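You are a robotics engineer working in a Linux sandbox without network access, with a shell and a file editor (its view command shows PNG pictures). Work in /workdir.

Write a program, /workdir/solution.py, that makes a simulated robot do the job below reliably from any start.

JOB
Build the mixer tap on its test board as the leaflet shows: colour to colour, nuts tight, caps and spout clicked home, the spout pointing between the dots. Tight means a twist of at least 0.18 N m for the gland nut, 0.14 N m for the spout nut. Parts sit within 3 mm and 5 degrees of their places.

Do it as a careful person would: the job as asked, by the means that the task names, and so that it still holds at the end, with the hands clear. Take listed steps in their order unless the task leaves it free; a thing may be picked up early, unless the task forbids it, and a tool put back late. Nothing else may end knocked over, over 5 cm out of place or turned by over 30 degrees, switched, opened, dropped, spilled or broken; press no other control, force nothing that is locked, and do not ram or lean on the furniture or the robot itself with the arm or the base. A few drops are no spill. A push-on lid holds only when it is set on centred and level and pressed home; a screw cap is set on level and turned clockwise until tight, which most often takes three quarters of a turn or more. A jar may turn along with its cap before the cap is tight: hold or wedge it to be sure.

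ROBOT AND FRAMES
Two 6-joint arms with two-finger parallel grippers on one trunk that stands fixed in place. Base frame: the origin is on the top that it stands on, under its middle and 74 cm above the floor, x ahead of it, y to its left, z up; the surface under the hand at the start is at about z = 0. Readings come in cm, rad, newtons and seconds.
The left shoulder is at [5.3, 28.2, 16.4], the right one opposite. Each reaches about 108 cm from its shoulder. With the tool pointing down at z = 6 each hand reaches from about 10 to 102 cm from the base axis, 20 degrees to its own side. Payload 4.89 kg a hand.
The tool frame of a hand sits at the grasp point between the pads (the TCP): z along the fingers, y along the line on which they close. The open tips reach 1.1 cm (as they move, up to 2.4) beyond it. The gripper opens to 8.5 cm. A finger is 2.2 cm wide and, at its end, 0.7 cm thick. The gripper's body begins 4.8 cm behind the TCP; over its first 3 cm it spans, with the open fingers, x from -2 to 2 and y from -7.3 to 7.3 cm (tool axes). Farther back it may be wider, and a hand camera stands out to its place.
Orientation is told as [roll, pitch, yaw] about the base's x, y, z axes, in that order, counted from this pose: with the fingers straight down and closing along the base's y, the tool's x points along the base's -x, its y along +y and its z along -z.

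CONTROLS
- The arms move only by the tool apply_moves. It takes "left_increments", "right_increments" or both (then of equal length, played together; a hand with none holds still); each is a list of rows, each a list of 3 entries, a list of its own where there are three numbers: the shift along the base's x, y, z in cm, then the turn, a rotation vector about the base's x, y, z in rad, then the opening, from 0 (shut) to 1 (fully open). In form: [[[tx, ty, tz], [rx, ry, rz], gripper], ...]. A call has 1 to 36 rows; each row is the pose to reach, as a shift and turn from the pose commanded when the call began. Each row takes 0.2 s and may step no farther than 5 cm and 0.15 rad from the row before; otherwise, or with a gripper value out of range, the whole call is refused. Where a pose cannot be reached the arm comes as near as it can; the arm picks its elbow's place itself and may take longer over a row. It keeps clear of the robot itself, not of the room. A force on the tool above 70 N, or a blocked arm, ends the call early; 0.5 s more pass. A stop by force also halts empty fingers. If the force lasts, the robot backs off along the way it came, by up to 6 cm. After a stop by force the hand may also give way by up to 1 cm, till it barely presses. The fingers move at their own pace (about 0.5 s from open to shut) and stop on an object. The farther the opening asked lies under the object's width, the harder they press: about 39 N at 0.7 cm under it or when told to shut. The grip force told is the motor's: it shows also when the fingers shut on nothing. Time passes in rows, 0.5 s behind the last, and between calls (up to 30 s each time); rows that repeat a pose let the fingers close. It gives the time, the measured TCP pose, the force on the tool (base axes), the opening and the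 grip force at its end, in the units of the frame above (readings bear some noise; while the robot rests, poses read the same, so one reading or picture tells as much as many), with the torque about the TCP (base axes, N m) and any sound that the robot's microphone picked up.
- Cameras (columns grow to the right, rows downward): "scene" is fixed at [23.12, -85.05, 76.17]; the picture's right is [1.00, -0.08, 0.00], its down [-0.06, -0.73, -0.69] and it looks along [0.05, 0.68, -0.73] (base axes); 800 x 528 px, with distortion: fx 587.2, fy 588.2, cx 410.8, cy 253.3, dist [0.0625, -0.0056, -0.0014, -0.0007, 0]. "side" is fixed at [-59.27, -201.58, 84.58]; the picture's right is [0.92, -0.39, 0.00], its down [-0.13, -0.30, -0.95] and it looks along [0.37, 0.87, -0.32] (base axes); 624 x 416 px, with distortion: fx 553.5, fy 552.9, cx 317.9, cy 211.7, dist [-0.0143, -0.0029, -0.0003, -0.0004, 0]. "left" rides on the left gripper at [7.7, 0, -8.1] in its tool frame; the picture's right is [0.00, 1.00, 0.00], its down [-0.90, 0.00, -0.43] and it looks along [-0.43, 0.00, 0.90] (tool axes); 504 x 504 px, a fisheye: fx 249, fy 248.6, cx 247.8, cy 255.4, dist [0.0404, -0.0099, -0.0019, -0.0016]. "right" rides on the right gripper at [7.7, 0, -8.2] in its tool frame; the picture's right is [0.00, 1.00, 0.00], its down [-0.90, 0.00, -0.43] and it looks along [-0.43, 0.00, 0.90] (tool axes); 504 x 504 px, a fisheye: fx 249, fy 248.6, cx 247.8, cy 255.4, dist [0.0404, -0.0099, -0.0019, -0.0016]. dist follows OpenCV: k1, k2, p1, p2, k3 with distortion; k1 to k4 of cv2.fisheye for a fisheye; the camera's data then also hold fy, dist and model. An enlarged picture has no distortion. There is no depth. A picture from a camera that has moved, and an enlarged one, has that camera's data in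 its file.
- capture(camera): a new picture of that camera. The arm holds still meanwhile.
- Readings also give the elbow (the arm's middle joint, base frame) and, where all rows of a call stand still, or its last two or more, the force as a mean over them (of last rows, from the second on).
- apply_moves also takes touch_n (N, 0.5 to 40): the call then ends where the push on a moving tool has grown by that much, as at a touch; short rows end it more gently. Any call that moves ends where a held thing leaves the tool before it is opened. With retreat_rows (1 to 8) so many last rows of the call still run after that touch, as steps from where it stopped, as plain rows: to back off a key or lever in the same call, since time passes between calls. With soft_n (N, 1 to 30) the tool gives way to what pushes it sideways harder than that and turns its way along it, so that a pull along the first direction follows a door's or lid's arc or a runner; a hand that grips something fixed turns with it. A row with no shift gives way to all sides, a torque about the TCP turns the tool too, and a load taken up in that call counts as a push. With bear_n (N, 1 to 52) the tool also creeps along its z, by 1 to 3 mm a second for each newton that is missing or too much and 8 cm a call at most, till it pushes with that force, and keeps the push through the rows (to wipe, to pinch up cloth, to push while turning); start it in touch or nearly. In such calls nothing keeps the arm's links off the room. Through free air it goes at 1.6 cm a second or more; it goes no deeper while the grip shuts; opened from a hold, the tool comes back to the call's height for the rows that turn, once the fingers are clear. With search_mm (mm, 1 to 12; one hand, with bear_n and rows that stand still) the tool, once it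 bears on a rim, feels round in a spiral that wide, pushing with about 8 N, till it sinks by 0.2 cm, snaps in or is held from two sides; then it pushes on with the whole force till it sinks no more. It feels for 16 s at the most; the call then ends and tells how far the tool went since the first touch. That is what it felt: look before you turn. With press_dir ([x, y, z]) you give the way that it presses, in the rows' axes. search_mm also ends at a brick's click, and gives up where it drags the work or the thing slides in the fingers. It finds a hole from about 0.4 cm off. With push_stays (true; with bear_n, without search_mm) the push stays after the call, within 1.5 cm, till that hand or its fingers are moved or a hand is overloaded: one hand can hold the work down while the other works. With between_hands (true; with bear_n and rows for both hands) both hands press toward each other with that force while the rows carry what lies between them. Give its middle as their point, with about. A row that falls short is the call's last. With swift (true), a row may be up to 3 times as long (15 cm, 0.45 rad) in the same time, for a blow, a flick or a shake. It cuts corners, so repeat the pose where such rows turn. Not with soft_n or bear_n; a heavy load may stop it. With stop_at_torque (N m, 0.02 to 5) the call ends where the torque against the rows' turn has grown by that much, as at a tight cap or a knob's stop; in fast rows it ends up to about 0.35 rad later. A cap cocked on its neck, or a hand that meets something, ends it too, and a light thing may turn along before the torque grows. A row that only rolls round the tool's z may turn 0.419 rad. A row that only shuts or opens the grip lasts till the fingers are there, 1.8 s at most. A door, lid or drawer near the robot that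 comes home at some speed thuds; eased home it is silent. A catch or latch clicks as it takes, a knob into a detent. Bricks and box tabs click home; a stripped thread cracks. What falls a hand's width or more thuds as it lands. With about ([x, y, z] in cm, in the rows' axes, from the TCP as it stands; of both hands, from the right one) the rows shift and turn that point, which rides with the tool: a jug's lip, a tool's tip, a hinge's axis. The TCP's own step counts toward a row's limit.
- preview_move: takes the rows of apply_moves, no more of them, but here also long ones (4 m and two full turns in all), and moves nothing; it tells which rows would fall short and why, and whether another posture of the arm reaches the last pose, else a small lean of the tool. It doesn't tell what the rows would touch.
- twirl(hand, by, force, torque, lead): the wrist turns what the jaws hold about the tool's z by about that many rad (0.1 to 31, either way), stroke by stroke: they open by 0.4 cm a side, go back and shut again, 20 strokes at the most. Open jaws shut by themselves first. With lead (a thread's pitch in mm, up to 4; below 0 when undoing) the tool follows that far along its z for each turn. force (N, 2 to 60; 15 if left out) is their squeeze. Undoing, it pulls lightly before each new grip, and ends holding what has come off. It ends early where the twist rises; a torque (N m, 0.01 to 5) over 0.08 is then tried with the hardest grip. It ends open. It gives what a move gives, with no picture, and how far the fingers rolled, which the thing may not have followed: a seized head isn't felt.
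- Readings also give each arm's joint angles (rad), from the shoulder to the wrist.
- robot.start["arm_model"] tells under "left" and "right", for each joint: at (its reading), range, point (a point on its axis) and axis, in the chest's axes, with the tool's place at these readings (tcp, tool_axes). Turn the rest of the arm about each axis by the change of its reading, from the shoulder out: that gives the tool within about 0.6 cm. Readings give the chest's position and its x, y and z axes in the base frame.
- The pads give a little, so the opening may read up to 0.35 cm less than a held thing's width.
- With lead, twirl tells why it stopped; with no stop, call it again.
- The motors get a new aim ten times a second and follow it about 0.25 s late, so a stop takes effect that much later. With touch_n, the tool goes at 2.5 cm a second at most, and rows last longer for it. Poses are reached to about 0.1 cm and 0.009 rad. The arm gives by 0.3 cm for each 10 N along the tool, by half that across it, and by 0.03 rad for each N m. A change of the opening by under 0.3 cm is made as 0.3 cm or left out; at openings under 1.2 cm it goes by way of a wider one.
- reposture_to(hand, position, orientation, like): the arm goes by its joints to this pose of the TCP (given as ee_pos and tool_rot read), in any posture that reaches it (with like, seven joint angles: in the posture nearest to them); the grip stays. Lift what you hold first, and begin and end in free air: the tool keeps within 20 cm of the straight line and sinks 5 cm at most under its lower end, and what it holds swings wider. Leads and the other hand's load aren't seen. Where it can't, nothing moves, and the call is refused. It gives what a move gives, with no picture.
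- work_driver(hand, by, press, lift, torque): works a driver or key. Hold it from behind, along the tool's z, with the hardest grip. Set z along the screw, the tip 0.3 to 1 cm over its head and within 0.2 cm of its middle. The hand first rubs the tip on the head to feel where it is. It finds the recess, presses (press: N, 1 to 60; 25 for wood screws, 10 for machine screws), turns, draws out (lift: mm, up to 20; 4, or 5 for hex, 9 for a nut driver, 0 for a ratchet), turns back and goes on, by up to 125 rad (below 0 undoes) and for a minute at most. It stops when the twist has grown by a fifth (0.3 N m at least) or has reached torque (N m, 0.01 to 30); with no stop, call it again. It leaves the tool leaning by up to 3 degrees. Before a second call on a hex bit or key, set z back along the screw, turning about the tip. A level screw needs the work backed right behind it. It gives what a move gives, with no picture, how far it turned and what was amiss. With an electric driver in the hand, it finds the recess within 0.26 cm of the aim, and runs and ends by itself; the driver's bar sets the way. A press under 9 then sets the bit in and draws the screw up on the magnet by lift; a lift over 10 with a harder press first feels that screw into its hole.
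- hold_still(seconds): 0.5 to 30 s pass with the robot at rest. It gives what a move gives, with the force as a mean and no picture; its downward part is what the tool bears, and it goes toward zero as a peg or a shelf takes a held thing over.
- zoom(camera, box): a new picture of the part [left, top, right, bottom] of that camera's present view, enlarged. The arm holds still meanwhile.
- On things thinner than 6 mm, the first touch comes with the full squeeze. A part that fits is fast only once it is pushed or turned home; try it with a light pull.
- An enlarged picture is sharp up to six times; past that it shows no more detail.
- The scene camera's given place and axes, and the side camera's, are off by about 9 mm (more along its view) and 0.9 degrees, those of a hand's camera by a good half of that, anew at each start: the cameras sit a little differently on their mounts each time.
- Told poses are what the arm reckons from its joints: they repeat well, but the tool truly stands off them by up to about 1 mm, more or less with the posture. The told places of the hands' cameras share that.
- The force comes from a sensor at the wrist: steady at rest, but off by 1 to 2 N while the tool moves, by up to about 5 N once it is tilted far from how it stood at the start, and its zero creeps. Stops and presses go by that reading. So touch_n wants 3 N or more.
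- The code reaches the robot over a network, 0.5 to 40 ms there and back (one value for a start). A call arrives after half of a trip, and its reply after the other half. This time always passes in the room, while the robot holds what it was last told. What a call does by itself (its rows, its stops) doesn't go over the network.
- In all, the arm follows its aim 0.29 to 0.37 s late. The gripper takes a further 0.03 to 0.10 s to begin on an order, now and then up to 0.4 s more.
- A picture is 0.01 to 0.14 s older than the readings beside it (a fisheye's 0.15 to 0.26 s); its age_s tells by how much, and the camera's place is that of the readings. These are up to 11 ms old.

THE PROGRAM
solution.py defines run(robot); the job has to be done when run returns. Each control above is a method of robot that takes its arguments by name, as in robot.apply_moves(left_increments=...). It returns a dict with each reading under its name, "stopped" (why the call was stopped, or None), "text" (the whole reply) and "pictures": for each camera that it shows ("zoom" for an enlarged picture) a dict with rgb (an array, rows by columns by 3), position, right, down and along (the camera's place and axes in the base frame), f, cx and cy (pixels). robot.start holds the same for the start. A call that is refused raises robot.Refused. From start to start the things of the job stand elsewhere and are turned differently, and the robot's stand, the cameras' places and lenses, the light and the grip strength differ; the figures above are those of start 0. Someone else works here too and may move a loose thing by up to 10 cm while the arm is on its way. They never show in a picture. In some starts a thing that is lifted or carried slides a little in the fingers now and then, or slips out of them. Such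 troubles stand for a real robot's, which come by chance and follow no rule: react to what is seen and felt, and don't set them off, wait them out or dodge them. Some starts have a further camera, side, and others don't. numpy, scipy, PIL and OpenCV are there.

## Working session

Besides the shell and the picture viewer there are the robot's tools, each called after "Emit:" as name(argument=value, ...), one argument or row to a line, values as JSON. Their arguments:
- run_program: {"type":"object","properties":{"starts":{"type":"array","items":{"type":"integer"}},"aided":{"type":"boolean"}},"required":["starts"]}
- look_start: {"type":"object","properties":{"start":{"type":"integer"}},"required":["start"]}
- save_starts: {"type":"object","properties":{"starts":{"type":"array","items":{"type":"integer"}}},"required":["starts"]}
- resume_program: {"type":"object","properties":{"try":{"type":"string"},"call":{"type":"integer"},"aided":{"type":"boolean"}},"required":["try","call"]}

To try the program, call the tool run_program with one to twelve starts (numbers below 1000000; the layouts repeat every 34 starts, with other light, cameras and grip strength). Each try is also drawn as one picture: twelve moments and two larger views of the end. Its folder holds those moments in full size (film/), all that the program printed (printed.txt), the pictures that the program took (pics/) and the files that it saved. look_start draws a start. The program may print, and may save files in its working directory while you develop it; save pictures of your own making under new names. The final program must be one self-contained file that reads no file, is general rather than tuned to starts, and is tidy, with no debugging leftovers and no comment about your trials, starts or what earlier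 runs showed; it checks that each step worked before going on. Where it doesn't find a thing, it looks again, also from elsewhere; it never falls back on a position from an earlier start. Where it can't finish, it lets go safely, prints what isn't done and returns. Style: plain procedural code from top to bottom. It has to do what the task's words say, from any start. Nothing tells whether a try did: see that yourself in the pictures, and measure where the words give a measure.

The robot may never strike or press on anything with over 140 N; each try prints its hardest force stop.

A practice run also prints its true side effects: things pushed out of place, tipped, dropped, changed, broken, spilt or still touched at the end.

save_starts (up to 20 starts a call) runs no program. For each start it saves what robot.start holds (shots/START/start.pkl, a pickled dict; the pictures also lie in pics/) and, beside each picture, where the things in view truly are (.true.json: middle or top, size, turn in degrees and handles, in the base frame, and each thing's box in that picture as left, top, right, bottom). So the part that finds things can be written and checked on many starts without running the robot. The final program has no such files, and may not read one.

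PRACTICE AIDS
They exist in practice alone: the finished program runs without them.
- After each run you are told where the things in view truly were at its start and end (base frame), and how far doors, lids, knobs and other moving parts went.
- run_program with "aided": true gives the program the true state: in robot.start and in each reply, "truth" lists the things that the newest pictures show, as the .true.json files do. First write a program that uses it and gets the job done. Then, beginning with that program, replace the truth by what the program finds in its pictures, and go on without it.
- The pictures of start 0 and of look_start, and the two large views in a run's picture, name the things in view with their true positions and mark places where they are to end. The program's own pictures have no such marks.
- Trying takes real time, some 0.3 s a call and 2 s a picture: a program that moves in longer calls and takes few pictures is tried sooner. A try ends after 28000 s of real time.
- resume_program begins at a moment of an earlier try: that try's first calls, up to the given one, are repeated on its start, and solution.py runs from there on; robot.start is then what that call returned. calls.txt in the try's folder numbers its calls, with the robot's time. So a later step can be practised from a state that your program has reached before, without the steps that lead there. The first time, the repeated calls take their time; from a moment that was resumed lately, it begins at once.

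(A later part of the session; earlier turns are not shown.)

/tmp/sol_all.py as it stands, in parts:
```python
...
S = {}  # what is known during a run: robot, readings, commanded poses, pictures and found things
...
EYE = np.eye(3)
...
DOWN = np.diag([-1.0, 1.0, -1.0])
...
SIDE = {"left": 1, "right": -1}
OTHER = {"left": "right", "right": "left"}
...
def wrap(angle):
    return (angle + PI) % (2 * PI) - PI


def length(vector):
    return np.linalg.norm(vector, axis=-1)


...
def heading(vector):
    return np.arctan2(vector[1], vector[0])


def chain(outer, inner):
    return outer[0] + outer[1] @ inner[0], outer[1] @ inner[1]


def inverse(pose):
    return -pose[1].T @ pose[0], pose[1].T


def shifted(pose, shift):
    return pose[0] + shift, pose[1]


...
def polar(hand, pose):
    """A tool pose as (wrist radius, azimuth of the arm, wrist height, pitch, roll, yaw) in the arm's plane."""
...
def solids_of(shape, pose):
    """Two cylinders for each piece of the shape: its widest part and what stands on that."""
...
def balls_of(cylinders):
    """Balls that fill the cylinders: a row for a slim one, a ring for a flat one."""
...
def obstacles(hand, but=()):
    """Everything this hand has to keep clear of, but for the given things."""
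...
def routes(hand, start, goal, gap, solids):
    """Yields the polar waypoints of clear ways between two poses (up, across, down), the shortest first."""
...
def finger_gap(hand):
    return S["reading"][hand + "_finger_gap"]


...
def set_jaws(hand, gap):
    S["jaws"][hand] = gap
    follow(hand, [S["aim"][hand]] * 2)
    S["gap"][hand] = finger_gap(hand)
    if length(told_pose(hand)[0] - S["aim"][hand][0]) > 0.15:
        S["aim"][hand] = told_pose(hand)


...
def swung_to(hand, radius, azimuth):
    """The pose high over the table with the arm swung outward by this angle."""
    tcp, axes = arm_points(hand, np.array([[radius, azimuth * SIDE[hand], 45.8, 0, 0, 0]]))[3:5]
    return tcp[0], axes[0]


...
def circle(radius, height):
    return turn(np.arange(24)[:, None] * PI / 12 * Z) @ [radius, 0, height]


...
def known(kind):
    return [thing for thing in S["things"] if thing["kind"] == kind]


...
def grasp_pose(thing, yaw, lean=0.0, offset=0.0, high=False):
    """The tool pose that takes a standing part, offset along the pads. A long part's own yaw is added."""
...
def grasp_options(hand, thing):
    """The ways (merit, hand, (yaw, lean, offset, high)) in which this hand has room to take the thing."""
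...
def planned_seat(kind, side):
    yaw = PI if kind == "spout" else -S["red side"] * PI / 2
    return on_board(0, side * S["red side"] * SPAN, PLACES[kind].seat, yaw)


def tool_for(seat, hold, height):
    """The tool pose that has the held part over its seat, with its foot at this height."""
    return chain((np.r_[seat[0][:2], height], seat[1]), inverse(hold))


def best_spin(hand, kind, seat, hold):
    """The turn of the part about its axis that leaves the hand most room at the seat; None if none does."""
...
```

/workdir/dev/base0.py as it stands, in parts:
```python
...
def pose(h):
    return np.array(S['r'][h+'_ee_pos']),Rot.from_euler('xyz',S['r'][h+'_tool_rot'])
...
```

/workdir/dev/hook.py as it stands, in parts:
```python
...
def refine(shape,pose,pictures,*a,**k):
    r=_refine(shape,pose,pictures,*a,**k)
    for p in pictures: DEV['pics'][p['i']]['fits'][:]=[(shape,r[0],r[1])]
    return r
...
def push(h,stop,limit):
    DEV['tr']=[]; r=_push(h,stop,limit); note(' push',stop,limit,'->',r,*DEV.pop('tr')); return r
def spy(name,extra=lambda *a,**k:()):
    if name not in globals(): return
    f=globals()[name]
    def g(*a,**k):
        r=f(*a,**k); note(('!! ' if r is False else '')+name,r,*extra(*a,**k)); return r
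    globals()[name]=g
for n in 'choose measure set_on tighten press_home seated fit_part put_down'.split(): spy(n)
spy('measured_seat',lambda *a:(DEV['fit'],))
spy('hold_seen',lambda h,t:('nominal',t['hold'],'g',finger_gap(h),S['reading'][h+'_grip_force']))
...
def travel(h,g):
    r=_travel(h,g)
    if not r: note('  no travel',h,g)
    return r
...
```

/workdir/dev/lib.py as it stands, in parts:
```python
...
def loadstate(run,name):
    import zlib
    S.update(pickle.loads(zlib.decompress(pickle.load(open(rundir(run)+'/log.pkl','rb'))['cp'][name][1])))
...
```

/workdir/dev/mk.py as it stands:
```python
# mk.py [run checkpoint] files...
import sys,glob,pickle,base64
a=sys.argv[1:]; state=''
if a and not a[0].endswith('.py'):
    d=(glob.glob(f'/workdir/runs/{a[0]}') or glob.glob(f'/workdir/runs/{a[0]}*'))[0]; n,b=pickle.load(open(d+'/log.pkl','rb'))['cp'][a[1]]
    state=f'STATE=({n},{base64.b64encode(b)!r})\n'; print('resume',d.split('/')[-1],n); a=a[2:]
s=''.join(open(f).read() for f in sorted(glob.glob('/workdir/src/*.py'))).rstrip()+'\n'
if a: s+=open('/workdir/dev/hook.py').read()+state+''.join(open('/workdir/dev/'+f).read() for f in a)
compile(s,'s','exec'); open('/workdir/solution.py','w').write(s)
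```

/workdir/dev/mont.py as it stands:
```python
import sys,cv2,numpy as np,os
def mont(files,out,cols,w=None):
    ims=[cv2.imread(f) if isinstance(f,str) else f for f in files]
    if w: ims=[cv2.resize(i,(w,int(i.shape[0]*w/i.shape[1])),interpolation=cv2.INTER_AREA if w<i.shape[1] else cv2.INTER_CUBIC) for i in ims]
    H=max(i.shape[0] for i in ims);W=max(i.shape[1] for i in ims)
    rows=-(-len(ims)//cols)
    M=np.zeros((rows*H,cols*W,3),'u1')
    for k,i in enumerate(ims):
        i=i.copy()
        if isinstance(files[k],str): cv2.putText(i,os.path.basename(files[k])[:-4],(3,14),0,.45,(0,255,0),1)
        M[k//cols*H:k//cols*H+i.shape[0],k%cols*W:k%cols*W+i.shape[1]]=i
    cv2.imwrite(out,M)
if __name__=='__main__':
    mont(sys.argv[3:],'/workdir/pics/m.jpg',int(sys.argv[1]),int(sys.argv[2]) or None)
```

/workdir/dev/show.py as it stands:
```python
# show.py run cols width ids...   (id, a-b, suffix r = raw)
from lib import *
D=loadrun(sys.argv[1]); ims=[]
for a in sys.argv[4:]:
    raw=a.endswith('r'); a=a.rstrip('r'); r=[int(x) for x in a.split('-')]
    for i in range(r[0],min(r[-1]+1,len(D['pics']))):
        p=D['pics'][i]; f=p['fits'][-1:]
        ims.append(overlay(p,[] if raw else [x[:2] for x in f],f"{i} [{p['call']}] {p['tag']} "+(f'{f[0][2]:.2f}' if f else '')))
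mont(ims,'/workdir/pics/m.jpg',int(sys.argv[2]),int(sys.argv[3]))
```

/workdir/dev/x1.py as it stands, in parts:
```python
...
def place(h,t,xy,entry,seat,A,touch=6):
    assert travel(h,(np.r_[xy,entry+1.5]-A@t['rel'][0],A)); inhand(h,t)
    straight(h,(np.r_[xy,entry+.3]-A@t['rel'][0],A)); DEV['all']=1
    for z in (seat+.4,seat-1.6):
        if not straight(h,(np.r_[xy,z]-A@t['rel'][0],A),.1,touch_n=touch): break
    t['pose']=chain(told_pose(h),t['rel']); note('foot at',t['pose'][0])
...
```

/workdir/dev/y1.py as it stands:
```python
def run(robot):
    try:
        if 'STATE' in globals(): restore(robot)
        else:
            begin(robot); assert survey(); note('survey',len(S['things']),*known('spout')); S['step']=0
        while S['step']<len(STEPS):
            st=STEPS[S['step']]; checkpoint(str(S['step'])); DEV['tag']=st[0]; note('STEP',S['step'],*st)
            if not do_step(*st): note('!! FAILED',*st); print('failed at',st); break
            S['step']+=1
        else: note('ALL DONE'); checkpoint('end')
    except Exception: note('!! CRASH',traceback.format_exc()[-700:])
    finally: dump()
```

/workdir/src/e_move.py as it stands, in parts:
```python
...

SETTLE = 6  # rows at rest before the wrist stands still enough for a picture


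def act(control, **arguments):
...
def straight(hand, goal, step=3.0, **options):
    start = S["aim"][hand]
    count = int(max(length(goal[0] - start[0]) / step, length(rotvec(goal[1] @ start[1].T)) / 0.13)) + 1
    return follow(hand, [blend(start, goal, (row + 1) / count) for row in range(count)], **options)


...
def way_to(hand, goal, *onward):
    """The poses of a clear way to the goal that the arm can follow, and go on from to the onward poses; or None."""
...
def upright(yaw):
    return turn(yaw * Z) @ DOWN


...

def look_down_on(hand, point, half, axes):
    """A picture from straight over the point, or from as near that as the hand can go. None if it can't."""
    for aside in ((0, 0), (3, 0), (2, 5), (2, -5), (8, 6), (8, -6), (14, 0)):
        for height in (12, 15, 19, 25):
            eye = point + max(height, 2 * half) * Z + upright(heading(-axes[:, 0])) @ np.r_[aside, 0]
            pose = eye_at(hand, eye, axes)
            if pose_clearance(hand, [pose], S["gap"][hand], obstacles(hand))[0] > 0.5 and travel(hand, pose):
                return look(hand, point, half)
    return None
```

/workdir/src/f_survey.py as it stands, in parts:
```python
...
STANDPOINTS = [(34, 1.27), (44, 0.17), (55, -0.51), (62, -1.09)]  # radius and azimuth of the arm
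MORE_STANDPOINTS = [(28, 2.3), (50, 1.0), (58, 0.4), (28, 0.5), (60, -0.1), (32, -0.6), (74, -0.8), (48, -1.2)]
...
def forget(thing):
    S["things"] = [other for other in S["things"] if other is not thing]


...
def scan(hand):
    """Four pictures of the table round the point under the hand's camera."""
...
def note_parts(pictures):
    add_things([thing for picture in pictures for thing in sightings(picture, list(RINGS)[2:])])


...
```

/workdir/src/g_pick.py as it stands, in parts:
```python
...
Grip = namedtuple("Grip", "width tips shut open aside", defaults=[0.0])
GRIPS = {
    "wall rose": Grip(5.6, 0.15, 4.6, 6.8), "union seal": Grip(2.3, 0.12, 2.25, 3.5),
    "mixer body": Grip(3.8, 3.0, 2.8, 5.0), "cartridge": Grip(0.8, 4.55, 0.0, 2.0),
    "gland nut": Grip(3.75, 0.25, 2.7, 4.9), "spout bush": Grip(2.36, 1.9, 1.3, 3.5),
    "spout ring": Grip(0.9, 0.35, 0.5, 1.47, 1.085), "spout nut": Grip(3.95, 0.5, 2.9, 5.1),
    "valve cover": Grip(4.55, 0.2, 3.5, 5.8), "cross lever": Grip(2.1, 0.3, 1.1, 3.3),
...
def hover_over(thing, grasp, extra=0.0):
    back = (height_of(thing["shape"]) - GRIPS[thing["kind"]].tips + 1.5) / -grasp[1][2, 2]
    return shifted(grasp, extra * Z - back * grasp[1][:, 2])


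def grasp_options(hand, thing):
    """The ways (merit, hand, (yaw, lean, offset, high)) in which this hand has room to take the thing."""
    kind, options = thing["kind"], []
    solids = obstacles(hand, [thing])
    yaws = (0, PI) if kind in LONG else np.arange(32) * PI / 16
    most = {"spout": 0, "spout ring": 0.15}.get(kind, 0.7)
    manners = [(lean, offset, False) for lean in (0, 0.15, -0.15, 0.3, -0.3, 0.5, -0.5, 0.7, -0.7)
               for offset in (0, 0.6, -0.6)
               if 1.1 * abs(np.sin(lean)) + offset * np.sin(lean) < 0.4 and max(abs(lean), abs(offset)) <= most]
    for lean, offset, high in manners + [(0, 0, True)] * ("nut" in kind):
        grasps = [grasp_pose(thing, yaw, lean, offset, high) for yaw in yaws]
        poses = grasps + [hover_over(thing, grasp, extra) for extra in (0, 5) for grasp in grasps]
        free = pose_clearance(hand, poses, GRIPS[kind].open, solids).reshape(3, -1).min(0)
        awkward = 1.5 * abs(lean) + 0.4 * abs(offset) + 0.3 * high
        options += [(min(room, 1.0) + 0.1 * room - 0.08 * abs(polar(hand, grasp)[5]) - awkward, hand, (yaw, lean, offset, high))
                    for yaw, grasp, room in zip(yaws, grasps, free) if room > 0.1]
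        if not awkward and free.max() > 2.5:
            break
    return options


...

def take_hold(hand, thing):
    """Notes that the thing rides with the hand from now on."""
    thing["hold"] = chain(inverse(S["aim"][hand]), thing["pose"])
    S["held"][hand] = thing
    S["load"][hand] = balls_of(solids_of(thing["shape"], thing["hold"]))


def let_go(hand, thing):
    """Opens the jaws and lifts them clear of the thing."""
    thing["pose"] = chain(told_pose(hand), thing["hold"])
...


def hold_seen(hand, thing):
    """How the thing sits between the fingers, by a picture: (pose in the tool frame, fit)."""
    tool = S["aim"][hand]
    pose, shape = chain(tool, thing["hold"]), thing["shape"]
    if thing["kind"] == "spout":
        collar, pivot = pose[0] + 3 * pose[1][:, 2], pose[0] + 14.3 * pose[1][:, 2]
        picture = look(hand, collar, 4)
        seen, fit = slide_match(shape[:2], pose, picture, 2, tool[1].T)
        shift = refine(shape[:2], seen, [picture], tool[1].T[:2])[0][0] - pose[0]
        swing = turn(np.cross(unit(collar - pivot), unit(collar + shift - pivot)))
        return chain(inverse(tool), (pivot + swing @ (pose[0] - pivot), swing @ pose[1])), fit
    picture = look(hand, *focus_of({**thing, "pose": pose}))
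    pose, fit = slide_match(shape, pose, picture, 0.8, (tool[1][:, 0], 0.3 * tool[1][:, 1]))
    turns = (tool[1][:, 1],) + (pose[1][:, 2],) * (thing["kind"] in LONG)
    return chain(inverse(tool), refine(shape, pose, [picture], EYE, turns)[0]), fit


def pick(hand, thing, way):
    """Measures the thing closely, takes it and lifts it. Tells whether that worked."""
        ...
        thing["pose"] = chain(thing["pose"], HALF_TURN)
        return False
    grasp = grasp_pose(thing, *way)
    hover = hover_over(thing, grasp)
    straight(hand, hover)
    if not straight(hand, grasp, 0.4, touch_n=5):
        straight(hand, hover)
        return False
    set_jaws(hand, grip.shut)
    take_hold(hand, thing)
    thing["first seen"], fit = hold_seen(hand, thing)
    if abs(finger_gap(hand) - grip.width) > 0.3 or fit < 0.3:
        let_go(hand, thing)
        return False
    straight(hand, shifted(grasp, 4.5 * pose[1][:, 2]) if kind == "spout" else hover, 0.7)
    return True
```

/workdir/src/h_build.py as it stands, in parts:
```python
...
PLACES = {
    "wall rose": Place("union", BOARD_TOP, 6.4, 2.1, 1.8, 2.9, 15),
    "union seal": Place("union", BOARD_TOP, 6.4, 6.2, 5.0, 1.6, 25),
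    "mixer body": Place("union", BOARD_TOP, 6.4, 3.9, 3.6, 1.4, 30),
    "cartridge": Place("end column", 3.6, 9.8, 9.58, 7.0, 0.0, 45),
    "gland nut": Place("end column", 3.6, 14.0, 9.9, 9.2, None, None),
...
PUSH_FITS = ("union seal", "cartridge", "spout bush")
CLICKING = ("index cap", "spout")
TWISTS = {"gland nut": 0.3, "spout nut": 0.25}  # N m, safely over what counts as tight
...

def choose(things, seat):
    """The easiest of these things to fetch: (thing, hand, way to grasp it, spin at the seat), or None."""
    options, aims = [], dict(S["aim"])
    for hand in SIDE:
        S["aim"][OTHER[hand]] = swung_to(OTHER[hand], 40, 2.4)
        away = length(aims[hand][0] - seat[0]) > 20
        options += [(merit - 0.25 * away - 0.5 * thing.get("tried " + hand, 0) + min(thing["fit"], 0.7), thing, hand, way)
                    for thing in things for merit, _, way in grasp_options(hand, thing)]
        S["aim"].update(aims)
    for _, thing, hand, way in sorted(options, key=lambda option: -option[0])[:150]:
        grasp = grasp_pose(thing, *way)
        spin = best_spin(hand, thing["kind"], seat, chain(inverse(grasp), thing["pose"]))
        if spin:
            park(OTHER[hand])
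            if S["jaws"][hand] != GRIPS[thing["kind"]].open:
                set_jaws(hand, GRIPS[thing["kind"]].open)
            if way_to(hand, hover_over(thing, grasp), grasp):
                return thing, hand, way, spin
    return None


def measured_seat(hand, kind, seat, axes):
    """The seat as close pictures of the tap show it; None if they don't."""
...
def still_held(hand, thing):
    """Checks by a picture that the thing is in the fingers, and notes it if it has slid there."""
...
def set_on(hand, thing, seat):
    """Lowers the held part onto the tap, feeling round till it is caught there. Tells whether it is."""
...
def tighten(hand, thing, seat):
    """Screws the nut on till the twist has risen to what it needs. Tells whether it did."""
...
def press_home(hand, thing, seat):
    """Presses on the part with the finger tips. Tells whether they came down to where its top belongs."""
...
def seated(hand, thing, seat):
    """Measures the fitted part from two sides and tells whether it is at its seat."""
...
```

View /workdir/pics/m.jpg

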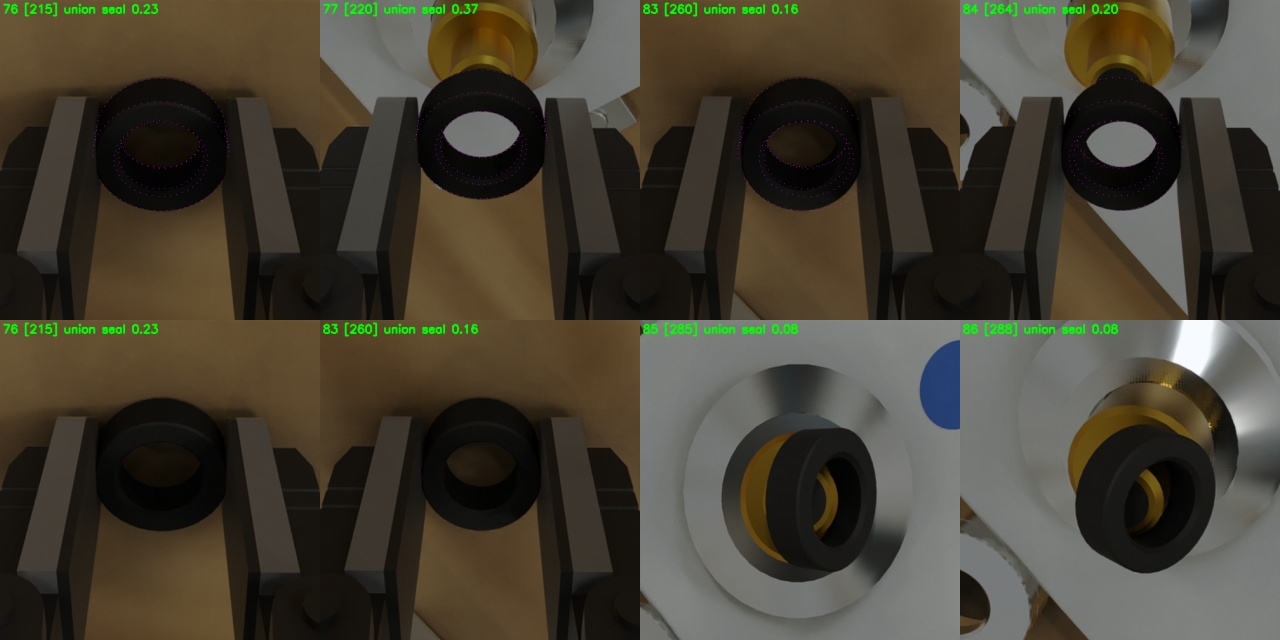

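```bash
cd /workdir && python - <<'E'
import re
def sub(f,a,b):
    s=open(f).read(); assert s.count(a)==1,(f,a,s.count(a)); open(f,'w').write(s.replace(a,b))
open('dev/ed.py','w').write('''def sub(f,a,b):
    f='/workdir/'+f; s=open(f).read(); assert s.count(a)==1,(f,a,s.count(a)); open(f,'w').write(s.replace(a,b))
def put(f,code):
    """replace the top-level function(s) of the same name, or append"""
    import re
    f='/workdir/'+f; s=open(f).read()
    for block in re.split(r'\\n\\n\\n(?=def )',code.strip('\\n')):
        name=re.match(r'def (\\w+)',block)[1]
        m=re.search(r'^def %s\\(.*?(?=\\n\\n\\n|\\Z)'%name,s,re.S|re.M)
        s=s[:m.start()]+block+s[m.end():] if m else s.rstrip('\\n')+'\\n\\n\\n'+block+'\\n\\n\\n'
    open(f,'w').write(s)
def cut(f,*names):
    import re
    f='/workdir/'+f; s=open(f).read()
    for name in names:
        m=re.search(r'^def %s\\(.*?(\\n\\n\\n|\\Z)'%name,s,re.S|re.M); s=s[:m.start()]+s[m.end():]
    open(f,'w').write(s)
''')
import sys; sys.path.insert(0,'dev')
from ed import *
sub('src/g_pick.py','''    return chain(inverse(tool), refine(shape, pose, [picture], EYE, turns)[0]), fit
''','''    place, axes = chain(inverse(tool), refine(shape, pose, [picture], EYE, turns)[0])
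    return (np.r_[place[0], thing["hold"][0][1], place[2]], axes), fit
''')
sub('src/g_pick.py','''def take_hold(''','''def shut_on(hand, kind):
    """Shuts the jaws on a part; on the soft seal so that it is held and yet stays round."""
    for _ in range(8):
        set_jaws(hand, GRIPS[kind].shut)
        if kind != "union seal" or abs(finger_gap(hand) - GRIPS[kind].shut) < 0.06:
            return
        set_jaws(hand, GRIPS[kind].width + 0.5)
    set_jaws(hand, GRIPS[kind].shut)


def take_hold(''')
sub('src/g_pick.py','''    set_jaws(hand, grip.shut)
''','''    shut_on(hand, kind)
''')
sub('dev/hook.py',"spy('measured_seat'","spy('set_jaws',lambda h,g:(g,finger_gap(h)))\nspy('measured_seat'")
E
python dev/mk.py 034 3 y1.py
```

```text
resume 034_start3 245
```

Emit:
resume_program(
  try="034_start3",
  call=245,
)

```text
start 3: the program ran to its end; ended at 464 s after 64 calls; force stops 0; side effects: tap body is still touched; picture: runs/035_start3/film.png
truly, at the start (base frame, cm): mixer body middle [21.1, 44.2, 3.1], turned 139.0 degrees; wall rose middle [27.1, -19.2, 0.8], turned 116.0 degrees; union seal middle [22.1, 0.1, 0.4], turned 141.0 degrees; red cartridge middle [39.4, -9.0, 3.5], turned -36.0 degrees; valve cover middle [48.6, 52.8, 1.0], turned -7.0 degrees; cross lever middle [47.5, 2.5, 0.9], turned -67.0 degrees; wall rose middle [14.2, 3.5, 0.8], turned -86.0 degrees; union seal middle [45.7, -17.6, 0.4], turned 118.0 degrees; blue cartridge middle [13.0, -13.7, 3.5], turned -30.0 degrees; valve cover middle [22.7, 27.4, 1.0], turned -47.0 degrees; cross lever middle [10.4, -26.4, 0.9], turned -115.0 degrees; spout bush middle [38.0, -24.1, 1.6], turned 72.0 degrees; spout ring middle [47.5, -29.1, 0.4], turned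 42.0 degrees; gland nut middle [42.0, 24.2, 0.7], turned -72.0 degrees; red index cap middle [30.6, 34.1, 0.6], turned 2.0 degrees; gland nut middle [35.5, 40.6, 0.7], turned -91.0 degrees
truly, at the end (base frame, cm): mixer body middle [23.2, 42.5, 7.7], turned 139.0 degrees; wall rose middle [31.5, 22.5, 2.6], turned 146.0 degrees; union seal middle [31.5, 7.5, 5.4], turned 139.0 degrees; red cartridge middle [39.4, -9.0, 3.5], turned -36.0 degrees; valve cover middle [48.6, 52.8, 1.0], turned -7.0 degrees; cross lever middle [47.5, 2.5, 0.9], turned -67.0 degrees; wall rose middle [31.6, 7.5, 2.6], turned -137.0 degrees; union seal middle [31.5, 22.6, 5.4], turned 162.0 degrees; blue cartridge middle [13.0, -13.7, 3.5], turned -30.0 degrees; valve cover middle [22.7, 27.4, 1.0], turned -47.0 degrees; cross lever middle [10.4, -26.4, 0.9], turned -115.0 degrees; spout bush middle [38.0, -24.1, 1.6], turned 72.0 degrees; spout ring middle [47.5, -29.1, 0.4], turned 42.0 degrees; gland nut middle [42.0, 24.2, 0.7], turned -72.0 degrees; red index cap middle [30.6, 34.1, 0.6], turned 2.0 degrees; gland nut middle [35.5, 40.6, 0.7], turned -91.0 degrees
failed at ('mixer body', 0, None)
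```

```bash
cd /workdir && cut -c1-230 runs/035*/log.txt
```

```text
[245 p-1] CHECKPOINT 3 t=373 real=226 cpu=0
[245 p-1] STEP 3 union seal -1 None
[246 p-1] set_jaws None 3.50 3.47
[247 p-1] choose (useal(22.0,0.0 0.81) right (0.98 0 0 False) ([0.00 0.00 0.00] <90.0 0.0 0.0>))
[250 p0] measured_seat ([31.49 7.52 5.00] <-89.9 0.0 0.0>) 0.65
[256 p2] measure (([22.09 0.12 0.06] <0.0 0.0 0.0>) 0.59)
[259 p2] set_jaws None 2.25 2.28
[260 p3] hold_seen (([-0.05 0.00 2.54] d<56.3 0.0 0.1>) 0.43) nominal ([0.00 0.00 2.52] d<56.2 0.0 0.0>) g 2.28 0.90
[261 p3] pick True 0.43
[264 p4] hold_seen (([-0.21 0.00 2.87] d<56.3 -0.1 -0.1>) 0.44) nominal ([0.00 0.00 2.52] d<56.2 0.0 0.0>) g 2.28 1.10
[264 p4] still_held True ([-0.16 -0.00 2.85] d<56.3 -0.1 -0.2>)
[266 p4] set_on True
[267 p4] set_jaws None 3.50 3.47
[269 p4] set_jaws None 1.60 1.56
[272 p4]   r apply [31.48 7.51 9.30] F [0.90 -0.30 1.00] g 1.56 {'stopped': 'touch'}
[280 p4]  push 8.22 25 -> 0.02 9.24:5 9.06:6 8.87:7 8.60:8 8.38:8 8.24:10 8.24:16 8.26:2
[281 p4] press_home True
[287 p6] measure (([31.45 7.51 5.03] <0.1 0.0 0.0>) 0.55)
[287 p6] seated True
[287 p6] fit_part True
[287 p6] CHECKPOINT 4 t=426 real=272 cpu=2
[287 p6] STEP 4 mixer body 0 None
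[288 p6] set_jaws None 5.00 5.08
[289 p6] choose (mbody(21.1,44.2 y139 0.81) right (0 -0.50 0.60 False) ([0.00 0.00 0.00] <0.0 0.0 0.0>))
[296 p8] measured_seat ([31.52 15.02 3.60] <-89.9 0.0 0.0>) 0.50
[303 p10] measure (([21.11 44.25 0.04] <139.0 0.0 0.0>) 0.59)
[306 p10] set_jaws None 2.80 3.80
[307 p11] hold_seen (([2.18 0.00 5.18] d<1.8 29.1 0.9>) 0.37) nominal ([2.15 0.00 5.12] d<-0.0 28.6 -0.0>) g 3.80 39.50
[308 p11] pick True 0.37
[308 p11]   no travel right ([31.52 15.59 13.43] d<-89.9 -28.6 -0.0>)
[309 p12] hold_seen (([1.69 0.00 5.04] d<0.4 29.3 0.2>) 0.21) nominal ([2.15 0.00 5.12] d<-0.0 28.6 -0.0>) g 3.80 38.70
[309 p12] !! still_held False ([2.15 0.00 5.12] d<-0.0 28.6 -0.0>)
[309 p12] !! fit_part False
[309 p12] !! FAILED mixer body 0 None
```

```bash
cd /workdir/dev && python show.py 035 4 320 9 10 11 12; cat > t16.py <<'E'
from lib import *
loadstate('035','4')
b=known('mixer body')[0]; seat=planned_seat('mixer body',0)
print(S['aim'])
for h in SIDE:
    sv=dict(S['aim']); S['aim'][OTHER[h]]=swung_to(OTHER[h],40,2.4)
    for m,_,w in sorted(grasp_options(h,b),key=lambda o:-o[0])[:8]:
        g=grasp_pose(b,*w); hold=chain(inverse(g),b['pose']); t=tool_for(seat,hold,7.9)
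        print(h,round(m,2),w,polar(h,g),polar(h,t),best_spin(h,'mixer body',seat,hold) is not None)
    S['aim'].update(sv)
E
python t16.py
```

```text
{'left': (array([-12.73 ,  77.349,  37.993]), array([[ 0.738, -0.675,  0.   ],
       [-0.675, -0.738,  0.   ],
       [ 0.   ,  0.   , -1.   ]])), 'right': (array([30.615, 11.433, 10.906]), array([[-0.552, -0.834,  0.001],
       [-0.834,  0.552,  0.   ],
       [-0.001, -0.001, -1.   ]]))}
left -0.3 (3.141592653589793, 0.5, -0.6, False) [24.983  0.333 10.365  0.268  0.427 -0.986] [29.465 -0.055 18.265 -0.031 -0.499  1.635] True
left -0.39 (0, -0.5, 0.6, False) [24.983  0.333 10.365  0.268  0.427  2.156] [29.465 -0.055 18.265 -0.031 -0.499 -1.507] True
left -0.58 (3.141592653589793, 0.7, -0.6, False) [28.989  0.177  7.561  0.488  0.524 -0.755] [27.498  0.121 15.461  0.101 -0.694  1.414] True
left -0.71 (0, -0.7, 0.6, False) [28.989  0.177  7.561  0.488  0.524  2.386] [27.498  0.121 15.461  0.101 -0.694 -1.727] True
right -0.32 (0, -0.5, 0.6, False) [81.91   1.105 10.365 -0.132  0.484  1.292] [73.704  1.035 18.265  0.439 -0.248 -2.661] True
right -0.63 (0, -0.7, 0.6, False) [80.244  1.051  7.561 -0.159  0.685  1.322] [77.876  1.065 15.461  0.635 -0.318 -2.74 ] True
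right -0.67 (3.141592653589793, 0.7, -0.6, False) [80.244  1.051  7.561 -0.159  0.685 -1.82 ] [77.876  1.065 15.461  0.635 -0.318  0.402] True
```

View /workdir/pics/m.jpg

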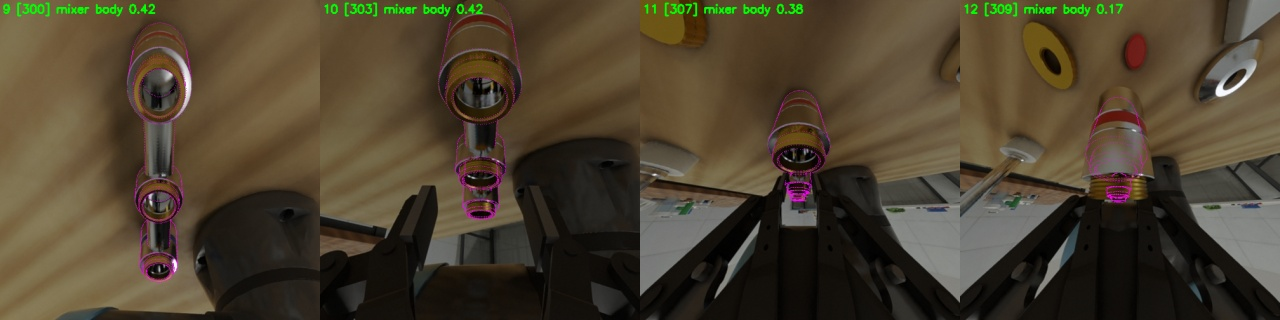

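```bash
cd /workdir && ls runs/035*/film | tail -4; tail -6 runs/035*/calls.txt | cut -c1-300; python - <<'E'
import cv2,glob,numpy as np
f=sorted(glob.glob('/workdir/runs/035*/film/*'))[-2:]
im=[cv2.imread(x) for x in f]; print([i.shape for i in im])
cv2.imwrite('/workdir/pics/m.jpg',np.hstack([cv2.resize(i,(650,int(650*im[0].shape[0]/im[0].shape[1]))) for i in im]))
E
```

```text
08_274s.png
09_323s.png
10_399s.png
11_464s.png
304 454.9 s apply_moves
305 458.8 s apply_moves
306 460.4 s apply_moves
307 460.4 s zoom
308 463.2 s apply_moves
309 464.2 s zoom
[(400, 640, 3), (400, 640, 3)]
```

View /workdir/pics/m.jpg

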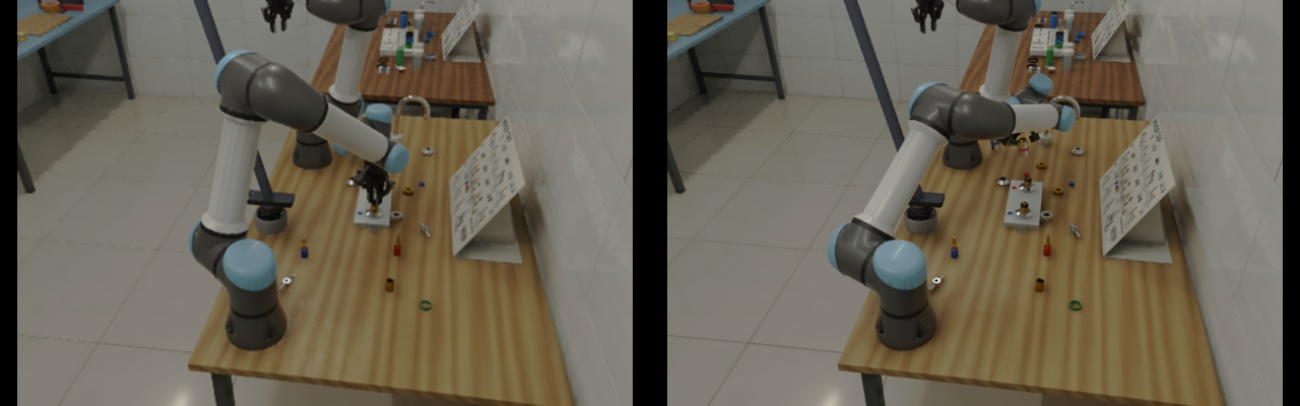

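```bash
cd /workdir && python - <<'E'
import sys; sys.path.insert(0,'dev')
from ed import *
sub('src/e_move.py','''SETTLE = 6  # rows at rest before the wrist stands still enough for a picture
''','''SETTLE = 6  # rows at rest before the wrist stands still enough for a picture
PARKINGS = (2.4, 2.88, 2.0, 1.6, 1.2, 0.8, 0.4)  # the angles by which an idle arm may be swung outward
''')
cut('src/e_move.py','park')
sub('src/e_move.py','def look_down_on(','''def parkings(hand):
    """The poses out of the way that this hand can get to, the handiest first."""
    poses, solids = [swung_to(hand, 40, azimuth) for azimuth in PARKINGS], obstacles(hand)
    return [pose for pose in poses if next(routes(hand, S["aim"][hand], pose, S["gap"][hand], solids), None)]


def park(hand, poses=None):
    """Takes the hand to the first of the poses that it can get to. Tells whether there was one."""
    return any(length(pose[0] - S["aim"][hand][0]) < 1 or travel(hand, pose) for pose in poses or parkings(hand))


def look_down_on(''')
sub('src/g_pick.py','Grip(2.3, 0.12, 2.25, 3.5)','Grip(2.2, 0.12, 2.2, 3.5)')
sub('src/g_pick.py','GRIPS[kind].width + 0.5)','GRIPS[kind].width + 0.6)')
sub('src/g_pick.py','(merit, hand, (yaw, lean, offset, high))','(merit, (yaw, lean, offset, high))')
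sub('src/g_pick.py','awkward, hand, (yaw','awkward, (yaw')
sub('src/g_pick.py','''    straight(hand, shifted(grasp, 4.5 * pose[1][:, 2]) if kind == "spout" else hover, 0.7)
    return True
''','''    thing["taken at"], thing["lifted to"] = grasp, shifted(grasp, 4.5 * pose[1][:, 2]) if kind == "spout" else hover
    straight(hand, thing["lifted to"], 0.7)
    return True
''')
put('src/g_pick.py','''
def put_back(hand, thing):
    """Sets the held thing down where it was taken from."""
    if not travel(hand, shifted(thing["lifted to"], Z)):
        thing["taken at"] = tool_for(chain(S["aim"][hand], thing["hold"]), thing["hold"], 0)
    if not straight(hand, thing["taken at"], 0.3, touch_n=5):
        push(hand, thing["taken at"][0][2] + 0.3, 10)
    let_go(hand, thing)
''')
put('src/f_survey.py','''
def loose(kind, colour=None):
    return [thing for thing in known(kind) if not thing.get("fitted") and colour in (None, thing["colour"])]


def look_round(hand, thing):
    """Looks for a thing that is not where it was thought to be: there first, then all round that place."""
    count = len(known(thing["kind"]))
    forget(thing)
    for offset in [np.zeros(3), *circle(14, 0)[::4]]:
        point = np.r_[thing["pose"][0][:2], 1] + offset
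        picture = look_down_on(hand, point, 15, upright(polar(hand, (point, DOWN))[1]))
        if picture:
            note_parts([picture])
        if len(known(thing["kind"])) >= count:
            return


def search(kind, colour):
    """Looks all over the table for a part, with both hands' cameras. Tells whether it turned up."""
    for standpoints in (MORE_STANDPOINTS, STANDPOINTS):
        for hand in SIDE:
            park(OTHER[hand])
            for standpoint in standpoints:
                if travel(hand, swung_to(hand, *standpoint)):
                    note_parts(scan(hand))
                if loose(kind, colour):
                    return True
    return False
''')
cut('src/h_build.py','ready')
put('src/h_build.py','''
def choose(things, seat, failed):
    """The easiest of these things to fetch: (thing, hand, way to grasp it, spin at the seat), or None.
    Parks the other arm to suit. Ways like those that have failed count as harder."""
    options, aims = [], dict(S["aim"])
    for hand in SIDE:
        away = length(aims[hand][0] - seat[0]) > length(aims[OTHER[hand]][0] - seat[0])
        for rank, parking in enumerate(parkings(OTHER[hand])):
            S["aim"][OTHER[hand]] = parking
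            ways = [(merit, thing, way) for thing in things for merit, way in grasp_options(hand, thing)]
            for merit, thing, way in ways:
                doubt = sum(0.15 + 0.3 * (abs(wrap(way[0] - yaw)) < 0.5) for other, yaw in failed if other == hand)
                options.append((merit - 0.25 * away - 0.05 * rank - doubt + min(thing["fit"], 0.7), thing, hand, way, parking))
            if max([merit for merit, _, _ in ways], default=0) > 1 and not failed:
                break
        S["aim"].update(aims)
    for _, thing, hand, way, parking in sorted(options, key=lambda option: -option[0])[:200]:
        aims = dict(S["aim"])
        S["aim"][OTHER[hand]] = parking
        grasp = grasp_pose(thing, *way)
        spin = spin_to_carry(hand, thing, grasp, seat)
        S["aim"].update(aims)
        if spin and park(OTHER[hand], [parking]):
            if S["jaws"][hand] != GRIPS[thing["kind"]].open:
                set_jaws(hand, GRIPS[thing["kind"]].open)
            if way_to(hand, hover_over(thing, grasp), grasp):
                return thing, hand, way, spin
    return None


def fit_part(hand, thing, seat):
    """Carries the held part to its seat, fixes it there and lets go. Tells whether it sits as it should."""
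    kind, place = thing["kind"], PLACES[thing["kind"]]
    if not (travel(hand, tool_for(seat, thing["hold"], place.entry + 1.5)) and still_held(hand, thing)
            and set_on(hand, thing, seat)):
        put_back(hand, thing)
        return False
    S["heard"], fixed = "", True
    if kind in TWISTS:
        fixed = tighten(hand, thing, seat)
    elif kind in PUSH_FITS[1:] + CLICKING:
        push(hand, tool_for(seat, thing["hold"], place.seat - 2 * (kind == "spout"))[0][2], 56 if kind == "spout" else 20)
    let_go(hand, thing)
    if kind in PUSH_FITS or (kind == "index cap" and "snap" not in S["heard"]):
        fixed = press_home(hand, thing, seat)
    if kind in CLICKING:
        fixed = "snap" in S["heard"]
    return fixed and (seated(hand, thing, seat) or bool(place.press and press_home(hand, thing, seat) and seated(hand, thing, seat)))


def do_step(kind, side, colour):
    """Fetches a part and fits it, starting over where that goes wrong. Tells whether it is fitted."""
    planned, failed = planned_seat(kind, side), []
    while len(failed) < 6 and (loose(kind, colour) or search(kind, colour)):
        choice = choose(loose(kind, colour), planned, failed)
        if choice is None:
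            return False
        thing, hand, way, spin = choice
        hold = chain(inverse(grasp_pose(thing, *way)), thing["pose"])
        seat = measured_seat(hand, kind, planned, upright(heading(-tool_for(chain(planned, spin), hold, 0)[1][:, 0])))
        if seat and pick(hand, thing, way) and fit_part(hand, thing, chain(seat, spin)):
            thing.update(pose=seat, fitted=True)
            return True
        if thing["pose"][0][2] > 1.5:
            return False
        failed.append((hand, way[0]))
        look_round(hand, thing)
    return False
''')
sub('src/h_build.py','def choose(','''def spin_to_carry(hand, thing, grasp, seat):
    """The best spin at the seat for a thing in this grasp; None if there is no way to carry it there."""
    kind, hold = thing["kind"], chain(inverse(grasp), thing["pose"])
    spin = best_spin(hand, kind, seat, hold)
    if not spin:
        return None
    S["load"][hand] = balls_of(solids_of(thing["shape"], hold))
    goal = tool_for(chain(seat, spin), hold, PLACES[kind].entry + 1.5)
    route = next(routes(hand, hover_over(thing, grasp), goal, GRIPS[kind].width, obstacles(hand, [thing])), None)
    S["load"][hand] = np.zeros((0, 4))
    return spin if route else None


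def choose(''')
sub('dev/hook.py',"spy('set_jaws',lambda h,g:(g,finger_gap(h)))\n","")
sub('dev/hook.py',"fit_part put_down","fit_part put_back look_round search")
E
python dev/mk.py 035 4 y1.py
```

```text
resume 035_start3 287
```

Emit:
resume_program(
  try="035_start3",
  call=287,
)

```text
start 3: the program ran to its end; ended at 1249 s after 381 calls; force stops 0; side effects: none; picture: runs/036_start3/film.png
truly, at the start (base frame, cm): mixer body middle [21.1, 44.2, 3.1], turned 139.0 degrees; wall rose middle [27.1, -19.2, 0.8], turned 116.0 degrees; union seal middle [22.1, 0.1, 0.4], turned 141.0 degrees; red cartridge middle [39.4, -9.0, 3.5], turned -36.0 degrees; valve cover middle [48.6, 52.8, 1.0], turned -7.0 degrees; cross lever middle [47.5, 2.5, 0.9], turned -67.0 degrees; wall rose middle [14.2, 3.5, 0.8], turned -86.0 degrees; union seal middle [45.7, -17.6, 0.4], turned 118.0 degrees; blue cartridge middle [13.0, -13.7, 3.5], turned -30.0 degrees; valve cover middle [22.7, 27.4, 1.0], turned -47.0 degrees; cross lever middle [10.4, -26.4, 0.9], turned -115.0 degrees; spout bush middle [38.0, -24.1, 1.6], turned 72.0 degrees; spout ring middle [47.5, -29.1, 0.4], turned 42.0 degrees; gland nut middle [42.0, 24.2, 0.7], turned -72.0 degrees; red index cap middle [30.6, 34.1, 0.6], turned 2.0 degrees; gland nut middle [35.5, 40.6, 0.7], turned -91.0 degrees
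truly, at the end (base frame, cm): mixer body middle [31.5, 15.0, 6.7], turned -90.0 degrees; wall rose middle [31.5, 22.5, 2.6], turned 146.0 degrees; red cartridge middle [31.5, 22.5, 10.5], turned -6.0 degrees; valve cover middle [48.6, 52.8, 1.0], turned -7.0 degrees; cross lever middle [47.5, 2.5, 0.9], turned -67.0 degrees; wall rose middle [31.6, 7.5, 2.6], turned -137.0 degrees; blue cartridge middle [31.4, 7.4, 10.5], turned -30.0 degrees; valve cover middle [22.7, 27.4, 1.0], turned -47.0 degrees; cross lever middle [10.4, -26.4, 0.9], turned -115.0 degrees; spout bush middle [31.5, 15.0, 9.0], turned 117.0 degrees; spout ring middle [24.7, 22.1, 1.6], turned -88.0 degrees; gland nut middle [31.4, 22.5, 9.9], turned -86.0 degrees; red index cap middle [30.6, 34.1, 0.6], turned 2.0 degrees; gland nut middle [31.5, 7.5, 9.9], turned -102.0 degrees; blue index cap middle [46.5, 29.7, 0.6], turned 19.0 degrees; spout nut middle [38.5, 8.2, 1.0], turned 129.0 degrees
failed at ('spout ring', 0, None)
```

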